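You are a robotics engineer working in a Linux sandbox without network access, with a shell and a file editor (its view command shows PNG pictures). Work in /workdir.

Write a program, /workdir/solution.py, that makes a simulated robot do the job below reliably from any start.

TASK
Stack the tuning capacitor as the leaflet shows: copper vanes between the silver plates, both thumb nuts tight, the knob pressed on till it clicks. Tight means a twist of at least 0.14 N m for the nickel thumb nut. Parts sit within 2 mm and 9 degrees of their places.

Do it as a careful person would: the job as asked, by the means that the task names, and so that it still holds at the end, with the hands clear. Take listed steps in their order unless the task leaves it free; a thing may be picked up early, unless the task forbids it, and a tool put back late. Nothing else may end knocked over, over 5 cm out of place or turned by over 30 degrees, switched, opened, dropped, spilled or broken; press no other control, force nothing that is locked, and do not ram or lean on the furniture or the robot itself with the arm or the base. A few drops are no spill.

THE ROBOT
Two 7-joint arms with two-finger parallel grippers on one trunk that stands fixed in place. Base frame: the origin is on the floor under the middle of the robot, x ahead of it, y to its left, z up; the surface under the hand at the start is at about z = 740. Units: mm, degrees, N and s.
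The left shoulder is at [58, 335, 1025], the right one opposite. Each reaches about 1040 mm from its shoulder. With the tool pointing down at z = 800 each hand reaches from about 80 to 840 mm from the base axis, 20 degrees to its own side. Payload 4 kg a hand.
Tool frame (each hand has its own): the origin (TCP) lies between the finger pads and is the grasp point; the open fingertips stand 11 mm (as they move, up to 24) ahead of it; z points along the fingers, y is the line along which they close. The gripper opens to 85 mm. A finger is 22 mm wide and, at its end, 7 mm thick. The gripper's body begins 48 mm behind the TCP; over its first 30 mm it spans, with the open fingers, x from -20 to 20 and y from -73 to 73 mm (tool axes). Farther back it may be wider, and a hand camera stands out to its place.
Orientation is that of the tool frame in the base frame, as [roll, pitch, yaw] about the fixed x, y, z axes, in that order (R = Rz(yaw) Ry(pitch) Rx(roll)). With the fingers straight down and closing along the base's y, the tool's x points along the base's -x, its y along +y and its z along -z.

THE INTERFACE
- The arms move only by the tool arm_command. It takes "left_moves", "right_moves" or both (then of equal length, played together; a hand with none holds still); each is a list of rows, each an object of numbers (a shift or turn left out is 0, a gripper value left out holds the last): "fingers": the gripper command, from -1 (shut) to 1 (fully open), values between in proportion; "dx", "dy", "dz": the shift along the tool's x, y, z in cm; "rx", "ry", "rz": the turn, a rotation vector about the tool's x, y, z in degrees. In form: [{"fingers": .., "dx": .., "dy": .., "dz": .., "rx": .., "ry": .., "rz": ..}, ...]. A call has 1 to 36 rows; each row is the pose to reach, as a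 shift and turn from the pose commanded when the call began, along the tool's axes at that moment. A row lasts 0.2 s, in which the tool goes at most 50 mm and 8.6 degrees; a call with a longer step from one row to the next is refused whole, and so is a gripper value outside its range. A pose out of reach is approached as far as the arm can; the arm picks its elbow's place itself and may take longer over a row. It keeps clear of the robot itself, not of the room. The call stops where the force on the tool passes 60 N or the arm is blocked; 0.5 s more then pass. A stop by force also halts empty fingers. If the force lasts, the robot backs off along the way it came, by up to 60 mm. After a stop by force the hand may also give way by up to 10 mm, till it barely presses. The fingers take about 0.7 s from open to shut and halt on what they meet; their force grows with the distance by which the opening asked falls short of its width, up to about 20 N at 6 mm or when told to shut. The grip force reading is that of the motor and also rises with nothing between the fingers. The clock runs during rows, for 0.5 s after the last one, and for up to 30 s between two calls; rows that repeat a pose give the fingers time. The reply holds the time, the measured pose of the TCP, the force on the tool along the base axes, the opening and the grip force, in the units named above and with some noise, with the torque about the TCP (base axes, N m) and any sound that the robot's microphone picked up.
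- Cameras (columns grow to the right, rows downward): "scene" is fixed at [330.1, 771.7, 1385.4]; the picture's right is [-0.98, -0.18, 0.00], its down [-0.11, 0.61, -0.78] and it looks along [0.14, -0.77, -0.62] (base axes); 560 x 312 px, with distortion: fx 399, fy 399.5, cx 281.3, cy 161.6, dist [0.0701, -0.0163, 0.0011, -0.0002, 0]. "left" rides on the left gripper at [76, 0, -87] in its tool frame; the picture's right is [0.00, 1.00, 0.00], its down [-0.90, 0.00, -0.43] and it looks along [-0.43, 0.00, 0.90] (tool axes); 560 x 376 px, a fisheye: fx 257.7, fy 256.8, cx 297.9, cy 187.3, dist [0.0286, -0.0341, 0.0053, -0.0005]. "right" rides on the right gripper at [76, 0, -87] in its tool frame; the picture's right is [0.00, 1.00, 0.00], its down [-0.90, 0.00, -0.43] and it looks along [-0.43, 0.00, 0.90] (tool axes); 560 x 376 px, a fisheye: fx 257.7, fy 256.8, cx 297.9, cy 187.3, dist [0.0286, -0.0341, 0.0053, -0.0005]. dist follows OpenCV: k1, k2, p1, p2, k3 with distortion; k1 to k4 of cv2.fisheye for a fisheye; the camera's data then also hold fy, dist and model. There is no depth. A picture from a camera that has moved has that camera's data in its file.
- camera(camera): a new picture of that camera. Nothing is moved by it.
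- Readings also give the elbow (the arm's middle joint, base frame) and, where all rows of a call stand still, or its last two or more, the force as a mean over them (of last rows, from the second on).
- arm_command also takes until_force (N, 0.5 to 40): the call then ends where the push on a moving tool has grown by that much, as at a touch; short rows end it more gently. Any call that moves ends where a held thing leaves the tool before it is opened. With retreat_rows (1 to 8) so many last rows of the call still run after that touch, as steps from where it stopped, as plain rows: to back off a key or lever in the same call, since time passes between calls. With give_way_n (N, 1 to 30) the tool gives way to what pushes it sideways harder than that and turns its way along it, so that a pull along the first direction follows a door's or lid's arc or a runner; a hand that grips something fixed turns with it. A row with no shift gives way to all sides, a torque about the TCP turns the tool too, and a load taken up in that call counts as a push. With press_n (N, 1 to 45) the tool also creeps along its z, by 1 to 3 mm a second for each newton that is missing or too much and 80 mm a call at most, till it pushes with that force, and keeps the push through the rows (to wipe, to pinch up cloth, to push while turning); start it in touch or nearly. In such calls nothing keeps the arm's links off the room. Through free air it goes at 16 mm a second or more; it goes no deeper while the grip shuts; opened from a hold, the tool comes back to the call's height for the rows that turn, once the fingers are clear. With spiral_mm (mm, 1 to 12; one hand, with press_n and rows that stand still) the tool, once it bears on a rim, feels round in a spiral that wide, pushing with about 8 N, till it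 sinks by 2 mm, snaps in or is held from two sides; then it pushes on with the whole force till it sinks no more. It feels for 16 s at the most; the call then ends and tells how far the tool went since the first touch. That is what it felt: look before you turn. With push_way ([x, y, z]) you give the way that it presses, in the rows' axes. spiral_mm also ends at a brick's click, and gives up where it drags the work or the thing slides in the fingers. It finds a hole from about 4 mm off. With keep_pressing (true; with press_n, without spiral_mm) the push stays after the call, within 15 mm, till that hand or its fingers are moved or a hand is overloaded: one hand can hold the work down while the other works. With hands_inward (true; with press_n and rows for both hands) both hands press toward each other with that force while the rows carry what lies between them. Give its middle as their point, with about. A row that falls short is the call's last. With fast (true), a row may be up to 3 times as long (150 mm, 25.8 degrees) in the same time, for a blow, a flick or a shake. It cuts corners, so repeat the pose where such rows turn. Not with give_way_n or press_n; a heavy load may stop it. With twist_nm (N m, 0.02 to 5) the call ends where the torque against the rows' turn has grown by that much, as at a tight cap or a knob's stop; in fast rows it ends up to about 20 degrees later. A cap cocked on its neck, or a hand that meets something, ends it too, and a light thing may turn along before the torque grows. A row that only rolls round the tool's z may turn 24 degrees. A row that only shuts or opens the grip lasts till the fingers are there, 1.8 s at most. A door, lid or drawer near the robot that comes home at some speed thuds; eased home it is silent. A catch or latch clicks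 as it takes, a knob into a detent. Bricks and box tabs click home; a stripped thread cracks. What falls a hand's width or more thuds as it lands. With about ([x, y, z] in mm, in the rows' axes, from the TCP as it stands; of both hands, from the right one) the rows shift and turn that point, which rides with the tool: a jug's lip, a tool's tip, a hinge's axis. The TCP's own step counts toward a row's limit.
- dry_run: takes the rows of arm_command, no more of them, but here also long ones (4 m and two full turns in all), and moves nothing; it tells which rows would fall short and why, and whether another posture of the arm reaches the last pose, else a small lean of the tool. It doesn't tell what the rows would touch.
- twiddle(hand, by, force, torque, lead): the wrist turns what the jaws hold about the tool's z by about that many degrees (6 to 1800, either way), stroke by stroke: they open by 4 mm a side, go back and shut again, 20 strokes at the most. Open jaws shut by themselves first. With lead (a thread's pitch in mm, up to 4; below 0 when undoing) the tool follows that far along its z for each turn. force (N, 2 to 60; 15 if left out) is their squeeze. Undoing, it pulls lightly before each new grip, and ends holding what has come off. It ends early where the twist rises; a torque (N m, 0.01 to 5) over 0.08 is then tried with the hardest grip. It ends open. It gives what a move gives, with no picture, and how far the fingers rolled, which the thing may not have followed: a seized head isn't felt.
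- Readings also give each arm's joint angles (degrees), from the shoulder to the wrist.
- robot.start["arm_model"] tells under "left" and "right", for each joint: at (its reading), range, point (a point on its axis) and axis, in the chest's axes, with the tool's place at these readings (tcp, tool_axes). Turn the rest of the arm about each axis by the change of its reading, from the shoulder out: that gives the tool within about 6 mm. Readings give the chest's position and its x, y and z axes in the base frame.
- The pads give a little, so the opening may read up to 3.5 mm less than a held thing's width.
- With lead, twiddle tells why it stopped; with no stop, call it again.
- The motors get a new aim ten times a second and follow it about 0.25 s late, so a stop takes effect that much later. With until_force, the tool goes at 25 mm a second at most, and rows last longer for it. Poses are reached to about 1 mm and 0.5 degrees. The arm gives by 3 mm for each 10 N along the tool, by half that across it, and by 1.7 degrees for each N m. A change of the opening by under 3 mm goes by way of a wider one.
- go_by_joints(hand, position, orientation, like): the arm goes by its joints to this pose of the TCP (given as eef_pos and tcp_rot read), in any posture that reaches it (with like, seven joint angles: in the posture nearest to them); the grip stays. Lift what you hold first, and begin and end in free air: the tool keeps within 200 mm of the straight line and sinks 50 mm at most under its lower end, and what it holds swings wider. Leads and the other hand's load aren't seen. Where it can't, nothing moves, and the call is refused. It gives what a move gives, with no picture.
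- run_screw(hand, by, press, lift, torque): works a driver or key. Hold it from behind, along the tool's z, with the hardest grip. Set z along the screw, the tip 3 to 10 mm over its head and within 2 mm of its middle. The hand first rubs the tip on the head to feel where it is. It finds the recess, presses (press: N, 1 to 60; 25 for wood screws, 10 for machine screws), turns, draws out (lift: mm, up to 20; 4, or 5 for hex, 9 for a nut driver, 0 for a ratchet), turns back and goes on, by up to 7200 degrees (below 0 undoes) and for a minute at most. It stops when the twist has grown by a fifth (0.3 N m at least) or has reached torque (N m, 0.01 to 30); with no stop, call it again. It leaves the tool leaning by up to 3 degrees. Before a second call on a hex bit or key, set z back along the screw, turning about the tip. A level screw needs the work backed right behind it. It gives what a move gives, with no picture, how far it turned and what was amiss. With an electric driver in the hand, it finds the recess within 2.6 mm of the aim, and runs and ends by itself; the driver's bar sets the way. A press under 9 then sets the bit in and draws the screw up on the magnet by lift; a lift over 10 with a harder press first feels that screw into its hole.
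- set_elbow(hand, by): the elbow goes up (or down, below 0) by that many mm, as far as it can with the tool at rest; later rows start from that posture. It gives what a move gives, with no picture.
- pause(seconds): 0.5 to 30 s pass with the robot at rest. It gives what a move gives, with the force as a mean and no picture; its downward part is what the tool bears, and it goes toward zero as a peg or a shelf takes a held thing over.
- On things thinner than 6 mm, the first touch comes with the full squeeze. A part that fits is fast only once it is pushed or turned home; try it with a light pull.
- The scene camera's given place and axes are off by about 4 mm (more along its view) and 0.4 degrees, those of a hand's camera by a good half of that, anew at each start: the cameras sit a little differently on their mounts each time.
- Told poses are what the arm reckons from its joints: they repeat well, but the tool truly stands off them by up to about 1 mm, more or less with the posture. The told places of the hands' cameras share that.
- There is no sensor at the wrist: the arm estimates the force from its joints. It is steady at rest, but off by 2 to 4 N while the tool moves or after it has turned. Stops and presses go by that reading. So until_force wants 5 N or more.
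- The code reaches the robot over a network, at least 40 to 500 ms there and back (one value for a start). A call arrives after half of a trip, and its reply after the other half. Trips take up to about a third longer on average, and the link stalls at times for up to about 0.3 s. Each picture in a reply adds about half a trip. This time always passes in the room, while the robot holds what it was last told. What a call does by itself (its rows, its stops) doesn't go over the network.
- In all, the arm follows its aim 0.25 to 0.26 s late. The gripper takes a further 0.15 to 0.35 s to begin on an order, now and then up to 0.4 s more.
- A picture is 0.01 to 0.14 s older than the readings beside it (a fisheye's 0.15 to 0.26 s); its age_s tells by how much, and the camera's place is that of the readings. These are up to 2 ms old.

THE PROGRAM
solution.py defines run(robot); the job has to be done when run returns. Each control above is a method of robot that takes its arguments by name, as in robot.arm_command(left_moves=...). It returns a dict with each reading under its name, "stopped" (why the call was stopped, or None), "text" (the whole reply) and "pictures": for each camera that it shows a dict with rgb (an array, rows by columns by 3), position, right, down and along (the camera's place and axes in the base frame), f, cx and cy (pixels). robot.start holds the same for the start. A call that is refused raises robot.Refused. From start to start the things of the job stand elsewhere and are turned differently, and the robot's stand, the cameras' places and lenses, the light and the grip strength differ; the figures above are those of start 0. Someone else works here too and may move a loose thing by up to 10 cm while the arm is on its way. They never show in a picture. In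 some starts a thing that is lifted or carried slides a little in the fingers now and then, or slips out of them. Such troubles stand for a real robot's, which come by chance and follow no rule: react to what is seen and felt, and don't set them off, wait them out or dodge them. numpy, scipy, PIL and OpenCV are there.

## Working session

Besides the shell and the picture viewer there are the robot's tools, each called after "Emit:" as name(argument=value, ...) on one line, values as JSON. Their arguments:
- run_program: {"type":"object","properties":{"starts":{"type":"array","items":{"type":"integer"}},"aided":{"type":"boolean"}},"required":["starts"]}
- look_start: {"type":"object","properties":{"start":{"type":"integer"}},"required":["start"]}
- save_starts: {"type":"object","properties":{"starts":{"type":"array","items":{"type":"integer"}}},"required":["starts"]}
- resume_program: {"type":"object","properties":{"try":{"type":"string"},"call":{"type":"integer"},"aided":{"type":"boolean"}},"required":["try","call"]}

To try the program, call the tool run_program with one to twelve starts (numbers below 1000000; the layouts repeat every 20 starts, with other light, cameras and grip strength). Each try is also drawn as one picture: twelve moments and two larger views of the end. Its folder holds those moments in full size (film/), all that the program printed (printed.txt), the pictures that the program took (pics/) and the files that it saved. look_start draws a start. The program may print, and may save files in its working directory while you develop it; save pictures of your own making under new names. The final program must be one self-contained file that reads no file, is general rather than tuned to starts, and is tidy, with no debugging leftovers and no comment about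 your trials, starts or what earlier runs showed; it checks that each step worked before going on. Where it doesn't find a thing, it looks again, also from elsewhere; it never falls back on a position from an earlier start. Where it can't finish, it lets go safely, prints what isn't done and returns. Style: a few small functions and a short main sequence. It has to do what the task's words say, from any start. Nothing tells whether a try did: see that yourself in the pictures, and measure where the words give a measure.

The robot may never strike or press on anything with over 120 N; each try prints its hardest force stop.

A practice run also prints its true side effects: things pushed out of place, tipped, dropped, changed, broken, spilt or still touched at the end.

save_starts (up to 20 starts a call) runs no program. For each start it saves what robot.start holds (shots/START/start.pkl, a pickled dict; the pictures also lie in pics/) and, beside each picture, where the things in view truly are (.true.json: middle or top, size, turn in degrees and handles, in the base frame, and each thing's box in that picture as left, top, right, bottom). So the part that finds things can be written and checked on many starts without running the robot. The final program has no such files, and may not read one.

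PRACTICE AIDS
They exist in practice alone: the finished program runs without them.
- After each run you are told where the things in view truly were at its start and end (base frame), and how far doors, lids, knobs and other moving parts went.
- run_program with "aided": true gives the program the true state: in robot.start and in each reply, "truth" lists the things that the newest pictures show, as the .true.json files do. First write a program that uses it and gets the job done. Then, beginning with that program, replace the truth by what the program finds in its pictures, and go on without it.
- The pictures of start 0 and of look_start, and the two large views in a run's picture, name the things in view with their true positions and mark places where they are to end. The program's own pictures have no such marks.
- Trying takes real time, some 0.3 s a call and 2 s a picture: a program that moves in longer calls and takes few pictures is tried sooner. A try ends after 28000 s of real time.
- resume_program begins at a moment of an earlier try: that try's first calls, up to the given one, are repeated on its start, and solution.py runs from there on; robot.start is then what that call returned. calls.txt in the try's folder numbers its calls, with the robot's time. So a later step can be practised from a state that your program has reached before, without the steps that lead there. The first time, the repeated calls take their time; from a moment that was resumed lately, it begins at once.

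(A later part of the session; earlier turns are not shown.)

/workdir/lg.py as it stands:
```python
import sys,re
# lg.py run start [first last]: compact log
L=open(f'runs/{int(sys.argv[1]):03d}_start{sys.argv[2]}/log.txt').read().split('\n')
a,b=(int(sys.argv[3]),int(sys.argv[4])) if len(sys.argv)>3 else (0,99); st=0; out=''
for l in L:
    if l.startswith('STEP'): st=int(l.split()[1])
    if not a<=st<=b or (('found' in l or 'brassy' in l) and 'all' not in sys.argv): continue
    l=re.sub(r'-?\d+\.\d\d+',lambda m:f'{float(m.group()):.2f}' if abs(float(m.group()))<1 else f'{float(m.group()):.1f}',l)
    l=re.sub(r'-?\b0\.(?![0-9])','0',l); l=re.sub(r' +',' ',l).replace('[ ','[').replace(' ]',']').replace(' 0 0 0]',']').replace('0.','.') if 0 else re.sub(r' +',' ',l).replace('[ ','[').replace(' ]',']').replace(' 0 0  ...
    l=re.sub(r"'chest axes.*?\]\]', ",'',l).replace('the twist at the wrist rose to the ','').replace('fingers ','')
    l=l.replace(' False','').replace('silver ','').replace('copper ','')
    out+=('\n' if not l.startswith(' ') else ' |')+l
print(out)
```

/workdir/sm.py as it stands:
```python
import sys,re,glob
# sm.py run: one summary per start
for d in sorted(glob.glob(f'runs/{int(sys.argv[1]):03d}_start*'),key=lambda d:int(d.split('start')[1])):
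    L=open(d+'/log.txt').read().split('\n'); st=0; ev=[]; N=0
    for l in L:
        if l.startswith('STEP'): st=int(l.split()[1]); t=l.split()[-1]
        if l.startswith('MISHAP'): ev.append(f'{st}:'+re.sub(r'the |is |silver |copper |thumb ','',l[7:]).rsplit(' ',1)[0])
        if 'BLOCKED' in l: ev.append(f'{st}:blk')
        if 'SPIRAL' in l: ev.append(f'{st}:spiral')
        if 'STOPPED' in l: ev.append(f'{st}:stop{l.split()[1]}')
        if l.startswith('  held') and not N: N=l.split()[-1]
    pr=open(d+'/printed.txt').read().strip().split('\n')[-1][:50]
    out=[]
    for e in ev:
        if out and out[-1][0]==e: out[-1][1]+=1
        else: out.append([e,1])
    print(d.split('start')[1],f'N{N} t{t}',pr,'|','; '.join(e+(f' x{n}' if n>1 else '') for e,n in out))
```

Emit:
run_program(starts=[82,84,85,87,88,89,92,94,97,99])

```text
start 82: the program ran to its end; ended at 2822 s after 1647 calls; force stops 0; side effects: none; picture: runs/037_start82/film.png
truly, at the start (base frame, mm): capacitor frame middle [456.0, 85.0, 802.0], turned -90.0 degrees; fixed plate middle [325.0, 280.0, 761.0], turned -90.0 degrees; brass spacer middle [234.0, 320.0, 746.0], turned -29.0 degrees; brass spacer middle [577.0, -10.0, 756.0], turned -160.0 degrees; copper moving vane middle [326.0, -120.0, 757.0], turned -90.0 degrees; fixed plate middle [395.0, 280.0, 761.0], turned -90.0 degrees; brass spacer middle [239.0, -71.0, 745.0], turned -27.0 degrees; brass spacer middle [272.0, 205.0, 756.0], turned -109.0 degrees; copper moving vane middle [414.0, -120.0, 757.0], turned -90.0 degrees; fixed plate middle [465.0, 280.0, 761.0], turned -90.0 degrees; brass spacer middle [466.0, 183.0, 756.0], turned -33.0 degrees; brass spacer middle [525.0, -53.0, 756.0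], turned 66.0 degrees; copper moving vane middle [502.0, -120.0, 757.0], turned -90.0 degrees; fixed plate middle [535.0, 280.0, 761.0], turned -90.0 degrees; brass spacer middle [257.0, 274.0, 746.0], turned -71.0 degrees; brass spacer middle [545.0, -23.0, 756.0], turned 87.0 degrees
truly, at the end (base frame, mm): capacitor frame middle [456.0, 85.0, 802.0], turned -90.0 degrees; fixed plate middle [473.0, 85.0, 818.0], turned -90.0 degrees; fixed plate middle [473.0, 85.0, 795.0], turned -90.0 degrees; copper moving vane middle [459.0, 85.0, 806.0], turned -90.0 degrees; copper moving vane middle [459.0, 85.0, 794.0], turned -89.0 degrees; fixed plate middle [473.0, 85.0, 806.0], turned -90.0 degrees; top plate middle [455.0, 85.0, 833.0], turned -90.0 degrees; nickel thumb nut middle [471.0, 40.0, 841.0], turned -172.0 degrees; nickel thumb nut middle [471.0, 130.0, 841.0], turned -168.0 degrees; skirted knob middle [443.0, 85.0, 853.0], turned -90.0 degrees; blue t-shirt middle [472.0, 538.0, 788.0], its own corners (two of the hem, then the upper outer ends) [[464.0, 632.0, 748.0], [491.0, 528.0, 746.0], [343.0, 618.0, 756.0], [532.0, 608.0, 745.0]], the middle of its top edge [440.0, 427.0, 748.0], 12% lying open; folded blue t-shirt middle [434.0, -364.0, 769.0], turned -89.0 degrees; wash basket middle [450.0, 530.0, 765.0], turned -180.0 degrees; folded blue t-shirt middle [451.0, -359.0, 749.0], turned -91.0 degrees
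Step 14: the spacer lay wrongly and had to be laid anew
Step 14: the spacer lay wrongly and had to be laid anew
Step 14: the spacer is not where it was
Step 14: the spacer lay wrongly and had to be laid anew
Step 15: the spacer lay wrongly and had to be laid anew
Step 19: the knob is not on its seat
Step 19: the knob is not on its seat
Step 19: the knob is not on its seat
Step 19: the knob is not on its seat
Step 19: the knob is not on its seat
Step 19: the knob is not on its seat
Step 19: the knob is not on its seat
Step 19: the knob is not on its seat
Step 19: the knob is not on its seat
Step 19: the knob is not on its seat
Step 19: the knob is not on its seat
Step 19: the knob is not on its seat
Not done: knob

start 84: the program ran to its end; ended at 1758 s after 879 calls; force stops 0; side effects: none; picture: runs/037_start84/film.png
truly, at the start (base frame, mm): capacitor frame middle [456.0, 85.0, 802.0], turned -90.0 degrees; fixed plate middle [325.0, 280.0, 761.0], turned -90.0 degrees; brass spacer middle [303.0, 34.0, 756.0], turned -34.0 degrees; brass spacer middle [622.0, 151.0, 745.0], turned -158.0 degrees; copper moving vane middle [326.0, -120.0, 757.0], turned -90.0 degrees; fixed plate middle [395.0, 280.0, 761.0], turned -90.0 degrees; brass spacer middle [251.0, -120.0, 745.0], turned -116.0 degrees; brass spacer middle [626.0, 353.0, 745.0], turned -31.0 degrees; copper moving vane middle [414.0, -120.0, 757.0], turned -90.0 degrees; fixed plate middle [465.0, 280.0, 761.0], turned -90.0 degrees; brass spacer middle [471.0, 204.0, 756.0], turned -106.0 degrees; brass spacer middle [275.0, 85.0, 756.0], turned 24.0 degrees; copper moving vane middle [502.0, -120.0, 757.0], turned -90.0 degrees; fixed plate middle [535.0, 280.0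, 761.0], turned -90.0 degrees; brass spacer middle [613.0, -70.0, 745.0], turned -22.0 degrees; brass spacer middle [586.0, 279.0, 756.0], turned 71.0 degrees
truly, at the end (base frame, mm): capacitor frame middle [456.0, 85.0, 802.0], turned -90.0 degrees; fixed plate middle [473.0, 85.0, 818.0], turned -90.0 degrees; copper moving vane middle [459.0, 85.0, 817.0], turned -90.0 degrees; fixed plate middle [473.0, 85.0, 795.0], turned -90.0 degrees; copper moving vane middle [459.0, 85.0, 806.0], turned -90.0 degrees; fixed plate middle [473.0, 85.0, 784.0], turned -90.0 degrees; copper moving vane middle [459.0, 85.0, 794.0], turned -90.0 degrees; fixed plate middle [473.0, 85.0, 806.0], turned -90.0 degrees; top plate middle [455.0, 86.0, 833.0], turned -90.0 degrees; nickel thumb nut middle [471.0, 40.0, 841.0], turned -136.0 degrees; nickel thumb nut middle [471.0, 130.0, 841.0], turned -148.0 degrees; skirted knob middle [443.0, 85.0, 853.0], turned -90.0 degrees; blue t-shirt middle [472.0, 538.0, 788.0], its own corners (two of the hem, then the upper outer ends) [[464.0, 632.0, 748.0], [491.0, 528.0, 746.0], [343.0, 618.0, 756.0], [532.0, 608.0, 745.0]], the middle of its top edge [440.0, 427.0, 748.0], 12% lying open; folded blue t-shirt middle [434.0, -364.0, 769.0], turned -89.0 degrees; wash basket middle [450.0, 530.0, 765.0], turned -180.0 degrees; folded blue t-shirt middle [451.0, -359.0, 749.0], turned -91.0 degrees
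Step 15: the spacer is not where it was
The capacitor is stacked.

start 85: the program ran to its end; ended at 1648 s after 866 calls; force stops 0; side effects: none; picture: runs/037_start85/film.png
truly, at the start (base frame, mm): capacitor frame middle [456.0, 85.0, 802.0], turned -90.0 degrees; fixed plate middle [325.0, 280.0, 761.0], turned -90.0 degrees; brass spacer middle [330.0, 28.0, 756.0], turned 34.0 degrees; brass spacer middle [610.0, 166.0, 745.0], turned -71.0 degrees; copper moving vane middle [326.0, -120.0, 757.0], turned -90.0 degrees; fixed plate middle [395.0, 280.0, 761.0], turned -90.0 degrees; brass spacer middle [279.0, 91.0, 756.0], turned 87.0 degrees; brass spacer middle [385.0, 182.0, 756.0], turned -72.0 degrees; copper moving vane middle [414.0, -120.0, 757.0], turned -90.0 degrees; fixed plate middle [465.0, 280.0, 761.0], turned -90.0 degrees; brass spacer middle [275.0, 19.0, 756.0], turned 38.0 degrees; brass spacer middle [593.0, 2.0, 756.0], turned 33.0 degrees; copper moving vane middle [502.0, -120.0, 757.0], turned -90.0 degrees; fixed plate middle [535.0, 280.0, 761.0], turned -90.0 degrees; brass spacer middle [475.0, 178.0, 756.0], turned -156.0 degrees; brass spacer middle [242.0, 199.0, 745.0], turned 43.0 degrees
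truly, at the end (base frame, mm): capacitor frame middle [456.0, 85.0, 802.0], turned -90.0 degrees; fixed plate middle [473.0, 85.0, 818.0], turned -90.0 degrees; copper moving vane middle [459.0, 85.0, 817.0], turned -91.0 degrees; fixed plate middle [473.0, 85.0, 795.0], turned -90.0 degrees; copper moving vane middle [459.0, 86.0, 806.0], turned -88.0 degrees; fixed plate middle [473.0, 85.0, 784.0], turned -90.0 degrees; copper moving vane middle [459.0, 85.0, 794.0], turned -91.0 degrees; fixed plate middle [473.0, 85.0, 806.0], turned -90.0 degrees; top plate middle [455.0, 86.0, 833.0], turned -90.0 degrees; nickel thumb nut middle [471.0, 40.0, 841.0], turned -142.0 degrees; nickel thumb nut middle [471.0, 130.0, 841.0], turned -33.0 degrees; skirted knob middle [443.0, 85.0, 853.0], turned -90.0 degrees; blue t-shirt middle [472.0, 538.0, 788.0], its own corners (two of the hem, then the upper outer ends) [[464.0, 632.0, 748.0], [491.0, 528.0, 746.0], [343.0, 618.0, 756.0], [532.0, 608.0, 745.0]], the middle of its top edge [440.0, 427.0, 748.0], 12% lying open; folded blue t-shirt middle [434.0, -364.0, 769.0], turned -89.0 degrees; wash basket middle [450.0, 530.0, 765.0], turned -180.0 degrees; folded blue t-shirt middle [451.0, -359.0, 749.0], turned -91.0 degrees
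Step 10: the spacer is not on its seat
The capacitor is stacked.

start 87: the program ran to its end; ended at 1735 s after 994 calls; force stops 0; side effects: none; picture: runs/037_start87/film.png
truly, at the start (base frame, mm): capacitor frame middle [456.0, 35.0, 802.0], turned -90.0 degrees; fixed plate middle [325.0, 230.0, 761.0], turned -90.0 degrees; brass spacer middle [250.0, -23.0, 745.0], turned -23.0 degrees; brass spacer middle [310.0, 68.0, 756.0], turned -137.0 degrees; copper moving vane middle [326.0, -170.0, 757.0], turned -90.0 degrees; fixed plate middle [395.0, 230.0, 761.0], turned -90.0 degrees; brass spacer middle [504.0, 325.0, 745.0], turned 94.0 degrees; brass spacer middle [525.0, 131.0, 756.0], turned 25.0 degrees; copper moving vane middle [414.0, -170.0, 757.0], turned -90.0 degrees; fixed plate middle [465.0, 230.0, 761.0], turned -90.0 degrees; brass spacer middle [243.0, 191.0, 745.0], turned -72.0 degrees; brass spacer middle [308.0, 131.0, 756.0], turned 131.0 degrees; copper moving vane middle [502.0, -170.0, 757.0], turned -90.0 degrees; fixed plate middle [535.0, 230.0, 761.0], turned -90.0 degrees; brass spacer middle [235.0, 64.0, 745.0], turned -11.0 degrees; brass spacer middle [615.0, 46.0, 745.0], turned -14.0 degrees
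truly, at the end (base frame, mm): capacitor frame middle [456.0, 35.0, 802.0], turned -90.0 degrees; fixed plate middle [473.0, 35.0, 818.0], turned -90.0 degrees; copper moving vane middle [460.0, 35.0, 817.0], turned -89.0 degrees; copper moving vane middle [459.0, 35.0, 806.0], turned -90.0 degrees; fixed plate middle [473.0, 35.0, 784.0], turned -90.0 degrees; copper moving vane middle [459.0, 35.0, 794.0], turned -90.0 degrees; fixed plate middle [473.0, 35.0, 806.0], turned -90.0 degrees; top plate middle [455.0, 35.0, 833.0], turned -90.0 degrees; nickel thumb nut middle [471.0, -10.0, 841.0], turned -152.0 degrees; nickel thumb nut middle [471.0, 80.0, 841.0], turned -25.0 degrees; skirted knob middle [443.0, 35.0, 853.0], turned -90.0 degrees; blue t-shirt middle [472.0, 488.0, 788.0], its own corners (two of the hem, then the upper outer ends) [[464.0, 582.0, 748.0], [492.0, 478.0, 746.0], [343.0, 568.0, 756.0], [532.0, 558.0, 745.0]], the middle of its top edge [440.0, 377.0, 748.0], 12% lying open; folded blue t-shirt middle [434.0, -414.0, 769.0], turned -89.0 degrees; wash basket middle [450.0, 480.0, 765.0], turned -180.0 degrees; folded blue t-shirt middle [451.0, -409.0, 749.0], turned -91.0 degrees
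Step 16: the top plate slipped out of the fingers
The capacitor is stacked.

start 88: the program ran to its end; ended at 2007 s after 984 calls; force stops 0; side effects: none; picture: runs/037_start88/film.png
truly, at the start (base frame, mm): capacitor frame middle [456.0, 85.0, 802.0], turned -90.0 degrees; fixed plate middle [325.0, 280.0, 761.0], turned -90.0 degrees; brass spacer middle [485.0, 355.0, 756.0], turned 88.0 degrees; brass spacer middle [612.0, 324.0, 745.0], turned 72.0 degrees; copper moving vane middle [326.0, -120.0, 757.0], turned -90.0 degrees; fixed plate middle [395.0, 280.0, 761.0], turned -90.0 degrees; brass spacer middle [252.0, 346.0, 745.0], turned 107.0 degrees; brass spacer middle [279.0, 183.0, 756.0], turned 104.0 degrees; copper moving vane middle [414.0, -120.0, 757.0], turned -90.0 degrees; fixed plate middle [465.0, 280.0, 761.0], turned -90.0 degrees; brass spacer middle [613.0, 225.0, 745.0], turned -23.0 degrees; brass spacer middle [580.0, 270.0, 756.0], turned -166.0 degrees; copper moving vane middle [502.0, -120.0, 757.0], turned -90.0 degrees; fixed plate middle [535.0, 280.0, 761.0], turned -90.0 degrees; brass spacer middle [553.0, -88.0, 756.0], turned -116.0 degrees; brass spacer middle [246.0, -130.0, 745.0], turned 103.0 degrees
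truly, at the end (base frame, mm): capacitor frame middle [456.0, 85.0, 802.0], turned -90.0 degrees; fixed plate middle [473.0, 85.0, 818.0], turned -90.0 degrees; copper moving vane middle [459.0, 85.0, 806.0], turned -90.0 degrees; fixed plate middle [473.0, 85.0, 795.0], turned -90.0 degrees; copper moving vane middle [459.0, 85.0, 794.0], turned -92.0 degrees; fixed plate middle [473.0, 86.0, 784.0], turned -90.0 degrees; copper moving vane middle [459.0, 85.0, 817.0], turned -90.0 degrees; fixed plate middle [473.0, 86.0, 806.0], turned -90.0 degrees; top plate middle [455.0, 85.0, 833.0], turned -90.0 degrees; nickel thumb nut middle [471.0, 40.0, 841.0], turned -142.0 degrees; nickel thumb nut middle [471.0, 130.0, 841.0], turned -134.0 degrees; skirted knob middle [443.0, 85.0, 853.0], turned -89.0 degrees; blue t-shirt middle [472.0, 538.0, 788.0], its own corners (two of the hem, then the upper outer ends) [[464.0, 632.0, 748.0], [491.0, 528.0, 746.0], [343.0, 618.0, 756.0], [532.0, 608.0, 745.0]], the middle of its top edge [440.0, 427.0, 748.0], 12% lying open; folded blue t-shirt middle [434.0, -364.0, 769.0], turned -89.0 degrees; wash basket middle [450.0, 530.0, 765.0], turned -180.0 degrees; folded blue t-shirt middle [451.0, -359.0, 749.0], turned -91.0 degrees
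Step 4: the copper vane slipped out of the fingers
Step 8: the copper vane slipped out of the fingers
Step 16: the top plate slipped out of the fingers
The capacitor is stacked.

start 89: the program ran to its end; ended at 2168 s after 1025 calls; force stops 0; side effects: none; picture: runs/037_start89/film.png
truly, at the start (base frame, mm): capacitor frame middle [561.0, 138.0, 802.0], turned -91.0 degrees; fixed plate middle [432.0, 334.0, 761.0], turned -91.0 degrees; brass spacer middle [447.0, 173.0, 756.0], turned 71.0 degrees; brass spacer middle [574.0, 229.0, 756.0], turned -5.0 degrees; copper moving vane middle [419.0, -62.0, 757.0], turned 25.0 degrees; fixed plate middle [502.0, 333.0, 761.0], turned -91.0 degrees; brass spacer middle [360.0, 28.0, 746.0], turned -97.0 degrees; brass spacer middle [746.0, 340.0, 746.0], turned 91.0 degrees; copper moving vane middle [518.0, -67.0, 757.0], turned -91.0 degrees; fixed plate middle [572.0, 333.0, 761.0], turned -91.0 degrees; brass spacer middle [345.0, 270.0, 745.0], turned -153.0 degrees; brass spacer middle [357.0, 160.0, 745.0], turned 116.0 degrees; copper moving vane middle [606.0, -68.0, 757.0], turned -91.0 degrees; fixed plate middle [642.0, 332.0, 761.0], turned -91.0 degrees; brass spacer middle [506.0, 25.0, 756.0], turned -101.0 degrees; brass spacer middle [690.0, 287.0, 756.0], turned 53.0 degrees
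truly, at the end (base frame, mm): capacitor frame middle [576.0, 87.0, 803.0], turned -102.0 degrees; fixed plate middle [592.0, 84.0, 818.0], turned -102.0 degrees; brass spacer middle [581.0, 40.0, 790.0], turned 67.0 degrees; copper moving vane middle [579.0, 87.0, 818.0], turned -102.0 degrees; fixed plate middle [592.0, 83.0, 796.0], turned -101.0 degrees; brass spacer middle [599.0, 128.0, 824.0], turned -45.0 degrees; brass spacer middle [515.0, -57.0, 757.0], turned 91.0 degrees; copper moving vane middle [579.0, 86.0, 807.0], turned -102.0 degrees; fixed plate middle [592.0, 84.0, 784.0], turned -102.0 degrees; brass spacer middle [581.0, 40.0, 813.0], turned 112.0 degrees; copper moving vane middle [579.0, 86.0, 795.0], turned -103.0 degrees; fixed plate middle [592.0, 84.0, 807.0], turned -102.0 degrees; brass spacer middle [581.0, 40.0, 802.0], turned 42.0 degrees; top plate middle [672.0, 131.0, 764.0], turned -90.0 degrees; nickel thumb nut middle [418.0, 21.0, 757.0], turned -128.0 degrees; nickel thumb nut middle [468.0, 26.0, 757.0], turned -91.0 degrees
Step 10: the spacer is not where it was
Step 14: the spacer lay wrongly and had to be laid anew
Step 14: the spacer lay wrongly and had to be laid anew
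Step 15: the spacer lay wrongly and had to be laid anew
Step 15: the spacer lay wrongly and had to be laid anew
Step 15: the spacer is not where it was
Step 15: the spacer is not where it was
Step 15: the spacer is not where it was
Step 15: the spacer is not where it was
Step 15: the spacer is not where it was
Step 15: the spacer is not where it was
Step 15: the spacer is not where it was
Step 15: the spacer is not where it was
Step 15: the spacer is not where it was
Step 15: the spacer is not where it was
Not done: spacer, top plate, thumb nut, thumb nut, knob

start 92: the program ran to its end; ended at 1649 s after 901 calls; force stops 0; side effects: none; picture: runs/037_start92/film.png
truly, at the start (base frame, mm): capacitor frame middle [456.0, 35.0, 802.0], turned -90.0 degrees; fixed plate middle [325.0, 230.0, 761.0], turned -90.0 degrees; brass spacer middle [360.0, 146.0, 756.0], turned 98.0 degrees; brass spacer middle [256.0, -121.0, 745.0], turned 96.0 degrees; copper moving vane middle [326.0, -170.0, 757.0], turned -90.0 degrees; fixed plate middle [395.0, 230.0, 761.0], turned -90.0 degrees; brass spacer middle [380.0, 42.0, 756.0], turned 19.0 degrees; brass spacer middle [234.0, 65.0, 745.0], turned -145.0 degrees; copper moving vane middle [414.0, -170.0, 757.0], turned -90.0 degrees; fixed plate middle [465.0, 230.0, 761.0], turned -90.0 degrees; brass spacer middle [254.0, -172.0, 745.0], turned -123.0 degrees; brass spacer middle [628.0, 120.0, 745.0], turned 46.0 degrees; copper moving vane middle [502.0, -170.0, 757.0], turned -90.0 degrees; fixed plate middle [535.0, 230.0, 761.0], turned -90.0 degrees; brass spacer middle [248.0, 263.0, 745.0], turned -120.0 degrees; brass spacer middle [259.0, -41.0, 745.0], turned -94.0 degrees
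truly, at the end (base frame, mm): capacitor frame middle [456.0, 35.0, 802.0], turned -90.0 degrees; fixed plate middle [474.0, 35.0, 818.0], turned -90.0 degrees; copper moving vane middle [460.0, 35.0, 817.0], turned -90.0 degrees; fixed plate middle [474.0, 35.0, 795.0], turned -90.0 degrees; copper moving vane middle [460.0, 35.0, 806.0], turned -90.0 degrees; fixed plate middle [474.0, 35.0, 784.0], turned -90.0 degrees; copper moving vane middle [460.0, 35.0, 794.0], turned -90.0 degrees; fixed plate middle [474.0, 35.0, 806.0], turned -90.0 degrees; top plate middle [456.0, 35.0, 833.0], turned -90.0 degrees; nickel thumb nut middle [472.0, -10.0, 841.0], turned -131.0 degrees; nickel thumb nut middle [471.0, 80.0, 841.0], turned -131.0 degrees; skirted knob middle [443.0, 35.0, 853.0], turned -89.0 degrees; blue t-shirt middle [472.0, 488.0, 788.0], its own corners (two of the hem, then the upper outer ends) [[464.0, 582.0, 748.0], [492.0, 478.0, 746.0], [343.0, 568.0, 756.0], [532.0, 558.0, 745.0]], the middle of its top edge [440.0, 377.0, 748.0], 12% lying open; folded blue t-shirt middle [434.0, -414.0, 769.0], turned -89.0 degrees; wash basket middle [450.0, 480.0, 765.0], turned -180.0 degrees; folded blue t-shirt middle [451.0, -409.0, 749.0], turned -91.0 degrees
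Step 10: the spacer slipped out of the fingers
The capacitor is stacked.

start 94: the program ran to its end; ended at 2022 s after 972 calls; force stops 0; side effects: none; picture: runs/037_start94/film.png
truly, at the start (base frame, mm): capacitor frame middle [506.0, 135.0, 802.0], turned -90.0 degrees; fixed plate middle [375.0, 330.0, 761.0], turned -90.0 degrees; brass spacer middle [598.0, 48.0, 756.0], turned -124.0 degrees; brass spacer middle [528.0, 250.0, 756.0], turned -153.0 degrees; copper moving vane middle [376.0, -70.0, 757.0], turned -90.0 degrees; fixed plate middle [445.0, 330.0, 761.0], turned -90.0 degrees; brass spacer middle [657.0, 236.0, 746.0], turned 90.0 degrees; brass spacer middle [627.0, 275.0, 756.0], turned -77.0 degrees; copper moving vane middle [464.0, -70.0, 757.0], turned -90.0 degrees; fixed plate middle [515.0, 330.0, 761.0], turned -90.0 degrees; brass spacer middle [617.0, -64.0, 756.0], turned -110.0 degrees; brass spacer middle [330.0, 332.0, 756.0], turned -150.0 degrees; copper moving vane middle [552.0, -70.0, 757.0], turned -90.0 degrees; fixed plate middle [585.0, 330.0, 761.0], turned -90.0 degrees; brass spacer middle [330.0, -72.0, 756.0], turned -107.0 degrees; brass spacer middle [300.0, 309.0, 745.0], turned 38.0 degrees
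truly, at the end (base frame, mm): capacitor frame middle [506.0, 135.0, 802.0], turned -90.0 degrees; fixed plate middle [523.0, 135.0, 818.0], turned -90.0 degrees; brass spacer middle [521.0, 180.0, 789.0], turned -151.0 degrees; copper moving vane middle [509.0, 135.0, 817.0], turned -90.0 degrees; fixed plate middle [523.0, 135.0, 795.0], turned -90.0 degrees; brass spacer middle [554.0, -67.0, 757.0], turned 47.0 degrees; brass spacer middle [521.0, 180.0, 800.0], turned -81.0 degrees; copper moving vane middle [509.0, 135.0, 806.0], turned -90.0 degrees; fixed plate middle [523.0, 135.0, 784.0], turned -90.0 degrees; brass spacer middle [521.0, 181.0, 812.0], turned -129.0 degrees; copper moving vane middle [509.0, 135.0, 794.0], turned -90.0 degrees; fixed plate middle [523.0, 135.0, 806.0], turned -90.0 degrees; brass spacer middle [521.0, 180.0, 823.0], turned -112.0 degrees; top plate middle [603.0, 135.0, 764.0], turned -90.0 degrees; nickel thumb nut middle [357.0, 23.0, 757.0], turned -90.0 degrees; nickel thumb nut middle [413.0, 23.0, 757.0], turned -90.0 degrees
Step 15: the spacer lay wrongly and had to be laid anew
Step 15: the spacer lay wrongly and had to be laid anew
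Step 15: the spacer is not where it was
Step 15: the spacer is not where it was
Step 15: the spacer is not where it was
Step 15: the spacer is not where it was
Step 15: the spacer is not where it was
Step 15: the spacer is not where it was
Step 15: the spacer is not where it was
Step 15: the spacer is not where it was
Step 15: the spacer is not where it was
Step 15: the spacer is not where it was
Not done: spacer, top plate, thumb nut, thumb nut, knob

start 97: the program ran to its end; ended at 1784 s after 871 calls; force stops 0; side effects: none; picture: runs/037_start97/film.png
truly, at the start (base frame, mm): capacitor frame middle [456.0, -15.0, 802.0], turned -90.0 degrees; fixed plate middle [325.0, 180.0, 761.0], turned -90.0 degrees; brass spacer middle [289.0, 104.0, 756.0], turned 30.0 degrees; brass spacer middle [407.0, -120.0, 756.0], turned -106.0 degrees; copper moving vane middle [326.0, -220.0, 757.0], turned -90.0 degrees; fixed plate middle [395.0, 180.0, 761.0], turned -90.0 degrees; brass spacer middle [350.0, -29.0, 756.0], turned 21.0 degrees; brass spacer middle [282.0, 171.0, 756.0], turned -146.0 degrees; copper moving vane middle [414.0, -220.0, 757.0], turned -90.0 degrees; fixed plate middle [465.0, 180.0, 761.0], turned -90.0 degrees; brass spacer middle [576.0, 120.0, 756.0], turned 42.0 degrees; brass spacer middle [338.0, 81.0, 756.0], turned -2.0 degrees; copper moving vane middle [502.0, -220.0, 757.0], turned -90.0 degrees; fixed plate middle [535.0, 180.0, 761.0], turned -90.0 degrees; brass spacer middle [625.0, -138.0, 745.0], turned -99.0 degrees; brass spacer middle [367.0, 31.0, 756.0], turned 93.0 degrees
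truly, at the end (base frame, mm): capacitor frame middle [456.0, -15.0, 802.0], turned -90.0 degrees; fixed plate middle [473.0, -15.0, 818.0], turned -90.0 degrees; brass spacer middle [471.0, 30.0, 801.0], turned -103.0 degrees; copper moving vane middle [459.0, -15.0, 817.0], turned -90.0 degrees; fixed plate middle [473.0, -15.0, 795.0], turned -90.0 degrees; copper moving vane middle [459.0, -15.0, 806.0], turned -90.0 degrees; fixed plate middle [473.0, -15.0, 784.0], turned -90.0 degrees; brass spacer middle [471.0, 30.0, 812.0], turned 46.0 degrees; copper moving vane middle [459.0, -15.0, 794.0], turned -90.0 degrees; fixed plate middle [473.0, -15.0, 806.0], turned -90.0 degrees; brass spacer middle [471.0, 30.0, 824.0], turned -129.0 degrees; brass spacer middle [471.0, 30.0, 789.0], turned 90.0 degrees; top plate middle [455.0, -15.0, 833.0], turned -90.0 degrees; nickel thumb nut middle [471.0, -60.0, 841.0], turned 17.0 degrees; nickel thumb nut middle [471.0, 30.0, 841.0], turned -150.0 degrees; skirted knob middle [443.0, -15.0, 853.0], turned -90.0 degrees
The capacitor is stacked.

start 99: the program ran to its end; ended at 1616 s after 844 calls; force stops 0; side effects: none; picture: runs/037_start99/film.png
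truly, at the start (base frame, mm): capacitor frame middle [456.0, 85.0, 802.0], turned -90.0 degrees; fixed plate middle [325.0, 280.0, 761.0], turned -90.0 degrees; brass spacer middle [236.0, 207.0, 745.0], turned 72.0 degrees; brass spacer middle [610.0, 195.0, 745.0], turned 158.0 degrees; copper moving vane middle [309.0, -96.0, 757.0], turned 34.0 degrees; fixed plate middle [395.0, 280.0, 761.0], turned -90.0 degrees; brass spacer middle [586.0, 0.0, 756.0], turned 134.0 degrees; brass spacer middle [344.0, 177.0, 756.0], turned -120.0 degrees; copper moving vane middle [414.0, -120.0, 757.0], turned -90.0 degrees; fixed plate middle [465.0, 280.0, 761.0], turned -90.0 degrees; brass spacer middle [516.0, 200.0, 756.0], turned 50.0 degrees; brass spacer middle [240.0, -10.0, 745.0], turned -120.0 degrees; copper moving vane middle [502.0, -120.0, 757.0], turned -90.0 degrees; fixed plate middle [535.0, 280.0, 761.0], turned -90.0 degrees; brass spacer middle [306.0, 114.0, 756.0], turned 99.0 degrees; brass spacer middle [510.0, -41.0, 756.0], turned -18.0 degrees
truly, at the end (base frame, mm): capacitor frame middle [456.0, 85.0, 802.0], turned -90.0 degrees; fixed plate middle [473.0, 85.0, 818.0], turned -90.0 degrees; copper moving vane middle [459.0, 85.0, 817.0], turned -90.0 degrees; fixed plate middle [473.0, 84.0, 795.0], turned -90.0 degrees; brass spacer middle [470.0, 130.0, 801.0], turned -120.0 degrees; copper moving vane middle [459.0, 85.0, 806.0], turned -90.0 degrees; fixed plate middle [473.0, 85.0, 784.0], turned -90.0 degrees; copper moving vane middle [459.0, 85.0, 794.0], turned -90.0 degrees; fixed plate middle [472.0, 85.0, 806.0], turned -90.0 degrees; top plate middle [455.0, 85.0, 833.0], turned -90.0 degrees; nickel thumb nut middle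 [471.0, 40.0, 841.0], turned -165.0 degrees; nickel thumb nut middle [471.0, 130.0, 841.0], turned -162.0 degrees; skirted knob middle [443.0, 85.0, 853.0], turned -90.0 degrees; blue t-shirt middle [473.0, 538.0, 788.0], its own corners (two of the hem, then the upper outer ends) [[464.0, 632.0, 748.0], [492.0, 528.0, 746.0], [343.0, 618.0, 756.0], [532.0, 607.0, 745.0]], the middle of its top edge [440.0, 427.0, 748.0], 12% lying open; folded blue t-shirt middle [434.0, -364.0, 769.0], turned -89.0 degrees; wash basket middle [450.0, 530.0, 765.0], turned 180.0 degrees
The capacitor is stacked.
```

```bash
cd /workdir; python sm.py 037 | cut -c1-330; python lg.py 037 82 18 18 | sed 's/ | ways [^|]*//g' | cut -c1-420 | head -8
```

```text
82 N29.7 t2748.4 Not done: knob | 13:spacer lay wrongly and had to be laid anew x2; 13:spacer not where it was; 13:spacer lay wrongly and had to be laid anew; 14:spacer lay wrongly and had to be laid anew; 18:blk x2; 18:spiral; 18:knob not on its seat x12
84 N30.8 t1706.0 The capacitor is stacked. | 14:spacer not where it was; 15:blk
85 N37.8 t1599.7 The capacitor is stacked. | 9:spacer not on its seat
87 N33.7 t1687.9 The capacitor is stacked. | 4:blk; 6:blk x2; 6:spiral; 6:stop-1.1; 9:blk x2; 9:spiral; 9:stop-0.5; 15:top plate slipped out of fingers; 15:blk
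88 N25.1 t1953.2 The capacitor is stacked. | 3:vane slipped out of fingers; 7:vane slipped out of fingers; 15:top plate slipped out of fingers
89 N41.0 t2088.5 Not done: spacer, top plate, thumb nut, thumb nut, | 9:spacer not where it was; 13:spacer lay wrongly and had to be laid anew x2; 14:spacer lay wrongly and had to be laid anew x2; 14:spacer not where it was x10
92 N23.6 t1603.9 The capacitor is stacked. | 9:spacer slipped out of fingers
94 N28.6 t1946.2 Not done: spacer, top plate, thumb nut, thumb nut, | 14:spacer lay wrongly and had to be laid anew x2; 14:spacer not where it was x10
97 N32.2 t1731.2 The capacitor is stacked. | 
99 N27.2 t1567.9 The capacitor is stacked. | 

STEP 18 knob 0 1934.8| inspect knob 0 [-0.82 0.24 0] 0.86 | plan True [465. -33. 751.] l c0.5 w30 ov12.0 at[0 0] h135/l0>h135/l0 drop0.0 v220 | near [0.08 -0.02 0.32] 0.66 | held [0.14 0.17 0.01] 0.58 width 29.9 29.5 | frame [-0.13 -0.14 -0.15 0 0 0.1] 0.75 | same [-0.32 0.59 0.03] 0.3 slid [-0.18 0.28 2.3 1.1 1.1 0] 0.51 | BLOCKED at [-0.62 0.44 -4.9] | frame [0.07 0.32 0.09 0 0 0.04] 0.75 | same [-0.14 0.29 0.02] 0
MISHAP the knob is not on its seat 2009.1
STEP 18 knob 1 2009.1
frame [456.9 84.5 752.0 0 0 0.43] 0.55| ways [0.18, 0.26]| ways [0.15, 0.22]| ways [0.14, 0.2, 0.27]| ways [0.06, 0.13, 0.3]| ways [0.11, 0.12, 0.2]| ways [0.1, 0.14, 0.31]| ways [0.1, 0.12, 0.19]| ways [0.16, 0.24, 0.31]| ways [0.09, 0.12, 0.27]| ways [0.17, 0.25, 0.49]| ways [0.11, 0.11, 0.27]| ways [0.14, 0.28, 0.49]| ways [0.1, 0.1, 0.2]| ways [0.16, 0.21, 0.32]| ways [0.19, 0.34, 0.51]| ways [0.08, 0.12, 0.27]| 
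MISHAP the knob is not on its seat 2082.2
STEP 18 knob 2 2082.2
frame [457.3 84.4 752.6 0 0 0.14] 0.51| ways [0.1, 0.22, 0.27]| ways [0.14, 0.2, 0.32]| ways [0.1, 0.13, 0.34]| ways [0.07, 0.14, 0.26]| ways [0.08, 0.11, 0.26]| ways [0.1, 0.15, 0.33]| ways [0.07, 0.15, 0.27]| ways [0.11, 0.18, 0.35]| ways [0.09, 0.14, 0.29]| ways [0.13, 0.12, 0.24]| ways [0.07, 0.19, 0.39]| ways [0.14, 0.15, 0.24]| ways [0.1, 0.24, 0.45]| ways [0.13, 0.11, 0.22]| ways [0.09, 0.23, 0.43]| ways [0.19
```

```bash
cd /workdir && python lg.py 037 89 13 14 | sed 's/ *| ways [^|]*//g' | cut -c1-380 | head -24; echo; python lg.py 037 94 14 14 | sed 's/ *| ways [^|]*//g' | cut -c1-380 | head -14
```

```text
STEP 13 spacer 0 1053.5 | inspect spacer 35 [-0.63 -1.0 0 0 0 -0.44] 1.0 | plan [360. 29. 740.] l c5.7 w13 ov2.5 at[5. 0] h172/l30>h165/l-35 drop4.0 v125 | near [-0.35 0.43 0] 0.7 | held [-0.64 0 0 0 0 -0.01] 0.64 width 11.9 41.7
MISHAP the spacer lay wrongly and had to be laid anew 1104.9
STEP 13 spacer 1 1104.9
frame [560.6 137.6 751.5] 0.84| inspect spacer 35 [1.6 0.3 0 0 0 -0.66] 0.73 | plan [746. 339. 740.] l c4.4 w13 ov5.5 at[-5. 0] h-179/l0>h180/l0 drop0.0 v135 | near [-0.38 -0.19 0] 1.0 | held [-0.27 0 0 0 0 -0.03] 0.38 width 11.9 42.0
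MISHAP the spacer lay wrongly and had to be laid anew 1207.8
STEP 13 spacer 2 1207.8
frame [560.5 137.8 750.9 0 0 -0.86] 0.76| inspect spacer 0 [-0.83 -0.3 0] 0.92 | plan True [621. -66. 751.] l c0.9 w13 ov9.0 at[0 0] h120/l0>h119/l0 drop0.0 v145 | near [-0.01 -0.08 -0.03] 0.91 | held [-0.01 -0.62 0] 0.47 width 11.9 42.4 | frame [-0.18 -0.35 -0.04 0 0 0.46] 0.9 | same [0.06 -0.07 -0.01] 0.21 slid [0.03 -0.05 -3.8 -1.1 -0.63 0] 0.23 | down 0.5 0.0  | frame [0.31
STEP 14 spacer 0 1297.8 | inspect spacer 35 [0.57 0.63 0 0 0 0.16] 1.0 | plan [444. 236. 751.] l c5.5 w13 ov2.5 at[-5. 0] h-179/l30>h180/l-35 drop4.0 v152 | near [0.25 -0.19 0] 0.57 | held [0.65 0 0 0 0 -0.03] 0.87 width 11.9 41.4
MISHAP the spacer lay wrongly and had to be laid anew 1349.7
STEP 14 spacer 1 1349.7
frame [574.7 86.9 752.2 0 0 -11.5] 0.82| inspect spacer 35 [-0.36 -0.34 0 0 0 -0.34] 1.0 | plan [631. -5. 751.] l c3.5 w11 ov10.0 at[0 5.] h87/l0>h90/l0 drop0.0 v162 | near [0.06 1.5 0] 0.99 | held [0 0 0] 0.0 width 9.9 41.6
MISHAP the spacer lay wrongly and had to be laid anew 1462.3
STEP 14 spacer 2 1462.3
frame [575.0 86.9 752.2 0 0 -12.1] 0.66| inspect spacer 35 [-0.86 -0.6 0 0 0 160.9] 0.0
MISHAP the spacer is not where it was 1527.2
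STEP 14 spacer 3 1527.2
frame [575. 86.9 752.5 0 0 -11.5] 0.82
calibrate left [574.7 86.9 751. 0 0 -11.5] 0.77 [0.32 -0.77 0.06 0.1 0.34 0.06]| inspect spacer 35 [-0.87 -1.2 0 0 0 141.2] 0.0
MISHAP the spacer is not where it was 1636.7
STEP 14 spacer 4 1636.7
frame [575.1 86.8 751.0 0 0 -12.1] 0.78| inspect spacer 35 [-0.85 -0.15 0 0 0 99.3] 0.0
MISHAP the spacer is not where it was 1692.4
STEP 14 spacer 5 1692.4


STEP 14 spacer 0 1013.0 | inspect spacer 35 [-0.65 -0.91 0 0 0 0.04] 0.75 | plan [656. 236. 740.] l c5.1 w13 ov5.0 at[8. 0] h-179/l-10>h180/l-10 drop0.0 v123 | near [0.09 0.33 0] 0.84 | held [-0.33 0 0 0 0 0.02] 0.32 width 12.0 28.2
MISHAP the spacer lay wrongly and had to be laid anew 1068.1
STEP 14 spacer 1 1068.1
frame [506.6 135.1 752.7 0 0 0.21] 0.79| inspect spacer 35 [0.7 -0.02 0 0 0 -84.8] 1.0 | plan [601. -7. 751.] l c5.5 w13 ov2.5 at[-5. 0] h-85/l30>h-135/l-35 drop4.0 v133 | near [0.59 -0.78 0] 0.86 | held [0 0 0] 0.0 width 10.0 28.7
MISHAP the spacer lay wrongly and had to be laid anew 1169.1
STEP 14 spacer 2 1169.1
frame [505.8 135.0 751.0 0 0 0.28] 0.82
calibrate right [506.2 134.8 751. 0 0 0.08] 0.84 [-0.47 4.1 -3.5 0.05 0.01 -0.06] | inspect spacer 35 [0.77 -0.37 0 0 0 -76.1] 1.0 | plan [554. -67. 751.] l c5.9 w13 ov2.5 at[-5. 0] h-120/l30>h-135/l-35 drop4.0 v148 | inspect spacer 35 [0.12 -0.77 0 0 0 76.4] 1.0 | plan [554. -67. 751.] r c5.9 w13 ov2.5 at[-5. 0] h-44/l30>h-60/l-35 drop4.0 v149 | inspect spacer 35 [0.67 0.2 0 0
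MISHAP the spacer is not where it was 1288.9
STEP 14 spacer 3 1288.9
frame [506.1 135.3 751.5 0 0 -0.16] 0.75
calibrate left [505.7 135.2 751. 0 0 0.24] 0.84 [0.59 -0.23 -0.38 -0.08 0.17 -0.35]
calibrate right [506.0 134.7 751. 0 0 0.19] 0.85 [-0.63 4.0 -3.7 0.06 0.06 -0.15] | inspect spacer 35 [1.6 0.75 0 0 0 -82.1] 0.0
```

```bash
cd /workdir && grep -A75 "STEP 18 knob 0" runs/037_start82/trace.txt | grep -v "view\|ways" | sed 's/  */ /g' | cut -c1-150 | tail -48 | grep -v "^ \. .* 9[0-9][0-9]\.[0-9 ]*\] w" ; grep -c snap runs/037_start82/trace.txt; grep snap runs/037_start82/trace.txt | sed 's/  */ /g' | cut -c1-200
```

```text
 held [ 0.14 0.17 0.01 -0. 0. 0. ] 0.58 width 29.9 29.5
 . 1954.3 l [465.2 -32.9 790.2] w 29.9 F [ 0.5 1.1 -1.1] 
 frame [-0.13 -0.14 -0.15 0. 0. 0.1 ] 0.75
 same [-0.32 0.59 0.03 -0. -0. 0. ] 0.3 slid [-0.18 0.28 2.28 1.07 1.06 0. ] 0.51
 . 1963.1 l [445.3 83.1 891.8] w 29.5 F [-0.1 0.9 -0.1] 
 . 1964.1 l [444.7 83.5 885.5] w 29.5 F [ 1.2 0. -1.2] 
 . 1967.3 l [444.1 83.9 878.5] w 29.5 F [-1.8 0.1 0.6] stopped in row 13 (left hand): the force on the tool changed by as much as was asked; the comma
 BLOCKED at [-0.62 0.44 -4.92]
 frame [0.07 0.32 0.09 0. 0. 0.04] 0.75
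 same [-0.14 0.29 0.02 -0. -0. 0. ] 0.27 slid [ 0.09 -0.08 1.76 0.13 0.13 0. ] 0.46
 . 1973.8 l [445.9 83.5 891.4] w 29.5 F [-0.5 1.3 -0.3] 
 . 1974.8 l [445.8 83.3 886.3] w 29.5 F [-1.1 1.7 -0.6] 
 . 1975.5 l [445.8 82.8 887.3] w 29.5 F [-1.1 1.6 -0.6] 
 . 1976.5 l [446. 82.8 886. ] w 29.5 F [-1.5 1. 0.5] 
 . 1977.3 l [446.2 82.7 887.2] w 29.5 F [-1.5 0.6 0.9] 
 . 1978.3 l [446.1 82.6 885.7] w 29.5 F [-1.6 0.8 0.5] 
 . 1979.1 l [445.9 82.7 887.2] w 29.5 F [-1. 0.4 0.7] 
 . 1980.1 l [445.8 82.7 886.2] w 29.5 F [-0.5 0.7 0.7] 
 . 1980.9 l [446. 83. 887.6] w 29.5 F [-0.5 0.7 0.2] 
 . 1984.4 l [445.3 82.9 880.8] w 29.5 F [-0.9 1.4 -0.8] stopped in row 15 (left hand): the force on the tool changed by as much as was asked; the comm
 BLOCKED at [ 0.37 -0.59 -2.69]
 frame [-0.05 -0.44 -0.25 0. 0. 0. ] 0.75
 same [ 0.03 0.06 0.01 -0. -0. 0. ] 0.31 slid [ 0.11 -0.12 1.14 -0.18 -0.17 -0. ] 0.42
 . 1990.6 l [445.5 82.8 891.7] w 29.5 F [ 0.2 -0.9 0.9] 
 . 1991.6 l [445.1 83.3 885.8] w 29.5 F [-1.2 0.2 0.9] 
 . 1994.8 l [445.5 83.1 881. ] w 29.5 F [0.8 0.1 0.2] stopped in row 13 (left hand): the force on the tool changed by as much as was asked; the comman
 SPIRAL at -2.2377496418230294
 . 1995.6 l [445.3 82.9 881.9] w 29.5 F [ 1.7 -0.1 -0.8] 
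 . 2001.2 l [443.8 84.1 870.1] w 29.5 F [1.8 0.8 0.1] stopped in row 3 (left hand): it sank and bears again, or is held from two sides; the commanded 
 . 2002.6 l [443.8 84. 870.1] w 29.5 F [-3. 1.2 4.8] 
 down -2.4 0.0 
 . 2004.2 l [443.8 84.1 870.1] w 38.5 F [ 0. -0.2 -0.1] 
 . 2005.4 l [444.9 83.8 878.3] w 38.5 F [-1.9 -1.8 -1.4] 
 frame [-0.05 0.22 -0.07 0. 0. -0.04] 0.73
 on frame [-0.1 -0.24 0.28 0. 0. 0. ] 0.77
1
 . 2001.2 l [443.8 84.1 870.1] w 29.5 F [1.8 0.8 0.1] stopped in row 3 (left hand): it sank and bears again, or is held from two sides; the commanded pose is now the measured one snap
```

```bash
cd /workdir && grep -A42 "STEP 14 spacer 0" runs/037_start89/trace.txt | grep -v "view\|ways\|brassy" | sed 's/  */ /g' | cut -c1-130 | tail -30; diff <(grep -n -i -A12 "def laid\|def plan_move\|LYING" old5/plan.py | cut -d- -f2- ) /dev/null | cut -c1-170 | head -50
```

```text
 plan False [444. 236. 751.] l c5.5 w13 ov2.5 at[-5. 0.] h-179/l30>h180/l-35 drop4.0 v152
 . 1310.2 l [451.7 236.1 905.6] w 85.3 F [ 0.5 0.2 -2. ] 
 . 1312.1 l [451.5 235.9 905.3] w 20.9 F [ 0.1 0.5 -2.4] 
 . 1317.1 l [451. 236.1 803. ] w 20.9 F [ 0.2 -0.8 1.9] 
 . 1318.5 l [451.1 236.1 803.5] w 20.9 F [ 0.1 -1.1 2.1] 
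 near [ 0.25 -0.19 0. 0. 0. 0. ] 0.57
 . 1320.5 l [451.4 236.2 792.6] w 20.9 F [ 0.7 -0.1 -0.3] 
 . 1322.7 l [451.5 236.1 778.6] w 20.9 F [0.2 0.8 0.6] 
 . 1324.1 l [451.5 236.1 778.5] w 11.9 F [0.4 0.9 0.6] 
 held [ 0.65 -0. -0. 0. -0. -0.03] 0.87 width 11.9 41.4
 . 1326.0 l [451.3 235.2 788.9] w 11.9 F [ 0.3 0.5 -2.4] 
 . 1327.7 l [451.5 235.9 905.3] w 11.9 F [-0.4 0.1 -2.3] 
 . 1332.7 l [631. -4.1 904.8] w 11.9 F [ 0.1 1.5 -1.7] 
 . 1338.0 l [632.4 -3.3 807.7] w 11.9 F [ 1.3 -1.3 1. ] stopped in row 22 (left hand): the force on the tool changed by as much as
 . 1339.5 l [632.4 -3.4 805.3] w 11.9 F [ 2.9 1.6 -0.9] stopped in row 4 (left hand): the force on the tool changed by as much as 
 . 1341.0 l [631. -3. 804.7] w 11.9 F [ 0.2 -1.2 1.1] stopped in row 3 (left hand): the force on the tool changed by as much as wa
 . 1343.8 l [631.6 -4.6 790.7] w 11.9 F [1.7 0. 1.8] stopped in row 10 (left hand): the force on the tool changed by as much as wa
 . 1345.4 l [630.4 -4.4 790.4] w 11.9 F [0.5 0.2 0.1] stopped in row 4 (left hand): the force on the tool changed by as much as wa
 . 1346.7 l [630.4 -4.7 790.6] w 20.9 F [ 1.7 -1.8 0.1] 
 . 1348.1 l [629.8 -4. 800.1] w 21.2 F [-0.2 -0.7 -2.6] 
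 . 1349.7 l [629.2 -4.2 905.7] w 21.2 F [ 0. 0. -1.] 
MISHAP the spacer lay wrongly and had to be laid anew 1349.7
STEP 14 spacer 1 1349.7
 . 1351.5 l [629.5 -4.1 905.5] w 85.3 F [-0.6 -0.4 -0.3] 
 . 1354.3 l [ 403.7 33.3 1060.6] w 85.3 F [ 0.3 -0.4 -1.3] 
 . 1355.7 l [ 404.1 33.2 1060.1] w 85.3 F [-0.1 -0.2 -0.7] 
 . 1360.3 l [354.8 304.3 930.2] w 85.3 F [-0.2 -1.3 -0.8] 
 . 1361.8 l [354.9 304.1 930. ] w 85.3 F [-0.3 -1.2 -0.7] 
 . 1365.7 l [354.2 114.4 930.1] w 85.3 F [ 0.6 1.4 -0.7] 
 . 1367.1 l [354.3 114.6 930.2] w 85.3 F [ 0. 1.3 -0.4] 
1,37d0
< 126:    if part.kind is LYING:
<         return NO_PLAN
<     goals = [turned(S, yaw) for yaw in ALL_ROUND] if part.kind.round else [S]
<     most_drop = max(MAT + tip_under(part.kind) - 10 - S[2, 3], 1)
<     return best_plan(relief, part.pose, holds(arms, relief, part), goals, most_drop)
< 
< 
< 133:def plan_move(arms, relief, part, S, direct):
<     """A plan to lay a part where it can be taken better: a plate off-centre on its rails, a spacer on its end, or to a free spot."""
<     kind, P = part
<     takes, choices = holds(arms, relief, part), []
<     spots = [turned(spot, yaw) for spot in relief.free_spots(kind.radius + 10) for yaw in range(0, 360, 30)]
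<     if kind in (PLATE, TOP):
<         shifted = ([turned(relief.free_rest(P) @ pose([0, y, 0]), yaw) for y in (17, -17) for yaw in (0, 180)] if kind is PLATE
<                    else [P @ pose([x, 0, 0]) for x in (14, -14)])
<         better = [Q for Q in shifted if plan_seating(arms, relief, Part(kind, Q), S).overlap > direct.overlap + 1.5]
<         choices.append(best_plan(relief, P, takes, better, 4))
< 143:    if kind is LYING:
<         tipped = [pose([0, 0, 8], turn('y', angle)) @ pose([0, 0, -6.5]) for angle in (56, -56)]
<         across = [take for take in takes if abs(take.grip[1, 1]) > 0.99]
<         choices.append(best_plan(relief, P, across, [spot @ T for spot in spots for T in tipped], 0.5))
<     if direct.arm is None:
<         detour = best_plan(relief, P, takes, spots, 8 if kind in (PLATE, TOP) else 1)
<         choices.append(detour._replace(cost=detour.cost + 2.5))
<     return min(choices, key=lambda plan: plan.cost, default=NO_PLAN)
< 
< 
< def plan_for(arms, relief, part, S):
<     """The next thing to do with a part: (plan, whether it brings the part to its seat)."""
<     direct, hold = plan_seating(arms, relief, part, S), part.kind.holds[0]
< -
< 207:def laid(kind, goal):
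<     """A part as it comes to rest when let go at a goal."""
< 209:    if kind is LYING and tilt_of(goal) > 40:
<         middle = carry(goal, [0, 0, 6.5]) - 7 * np.sign(goal[2, 0]) * goal[:3, 0]
<         return Part(SPACER, pose([*middle[:2], MAT]))
<     return Part(kind, goal)
```

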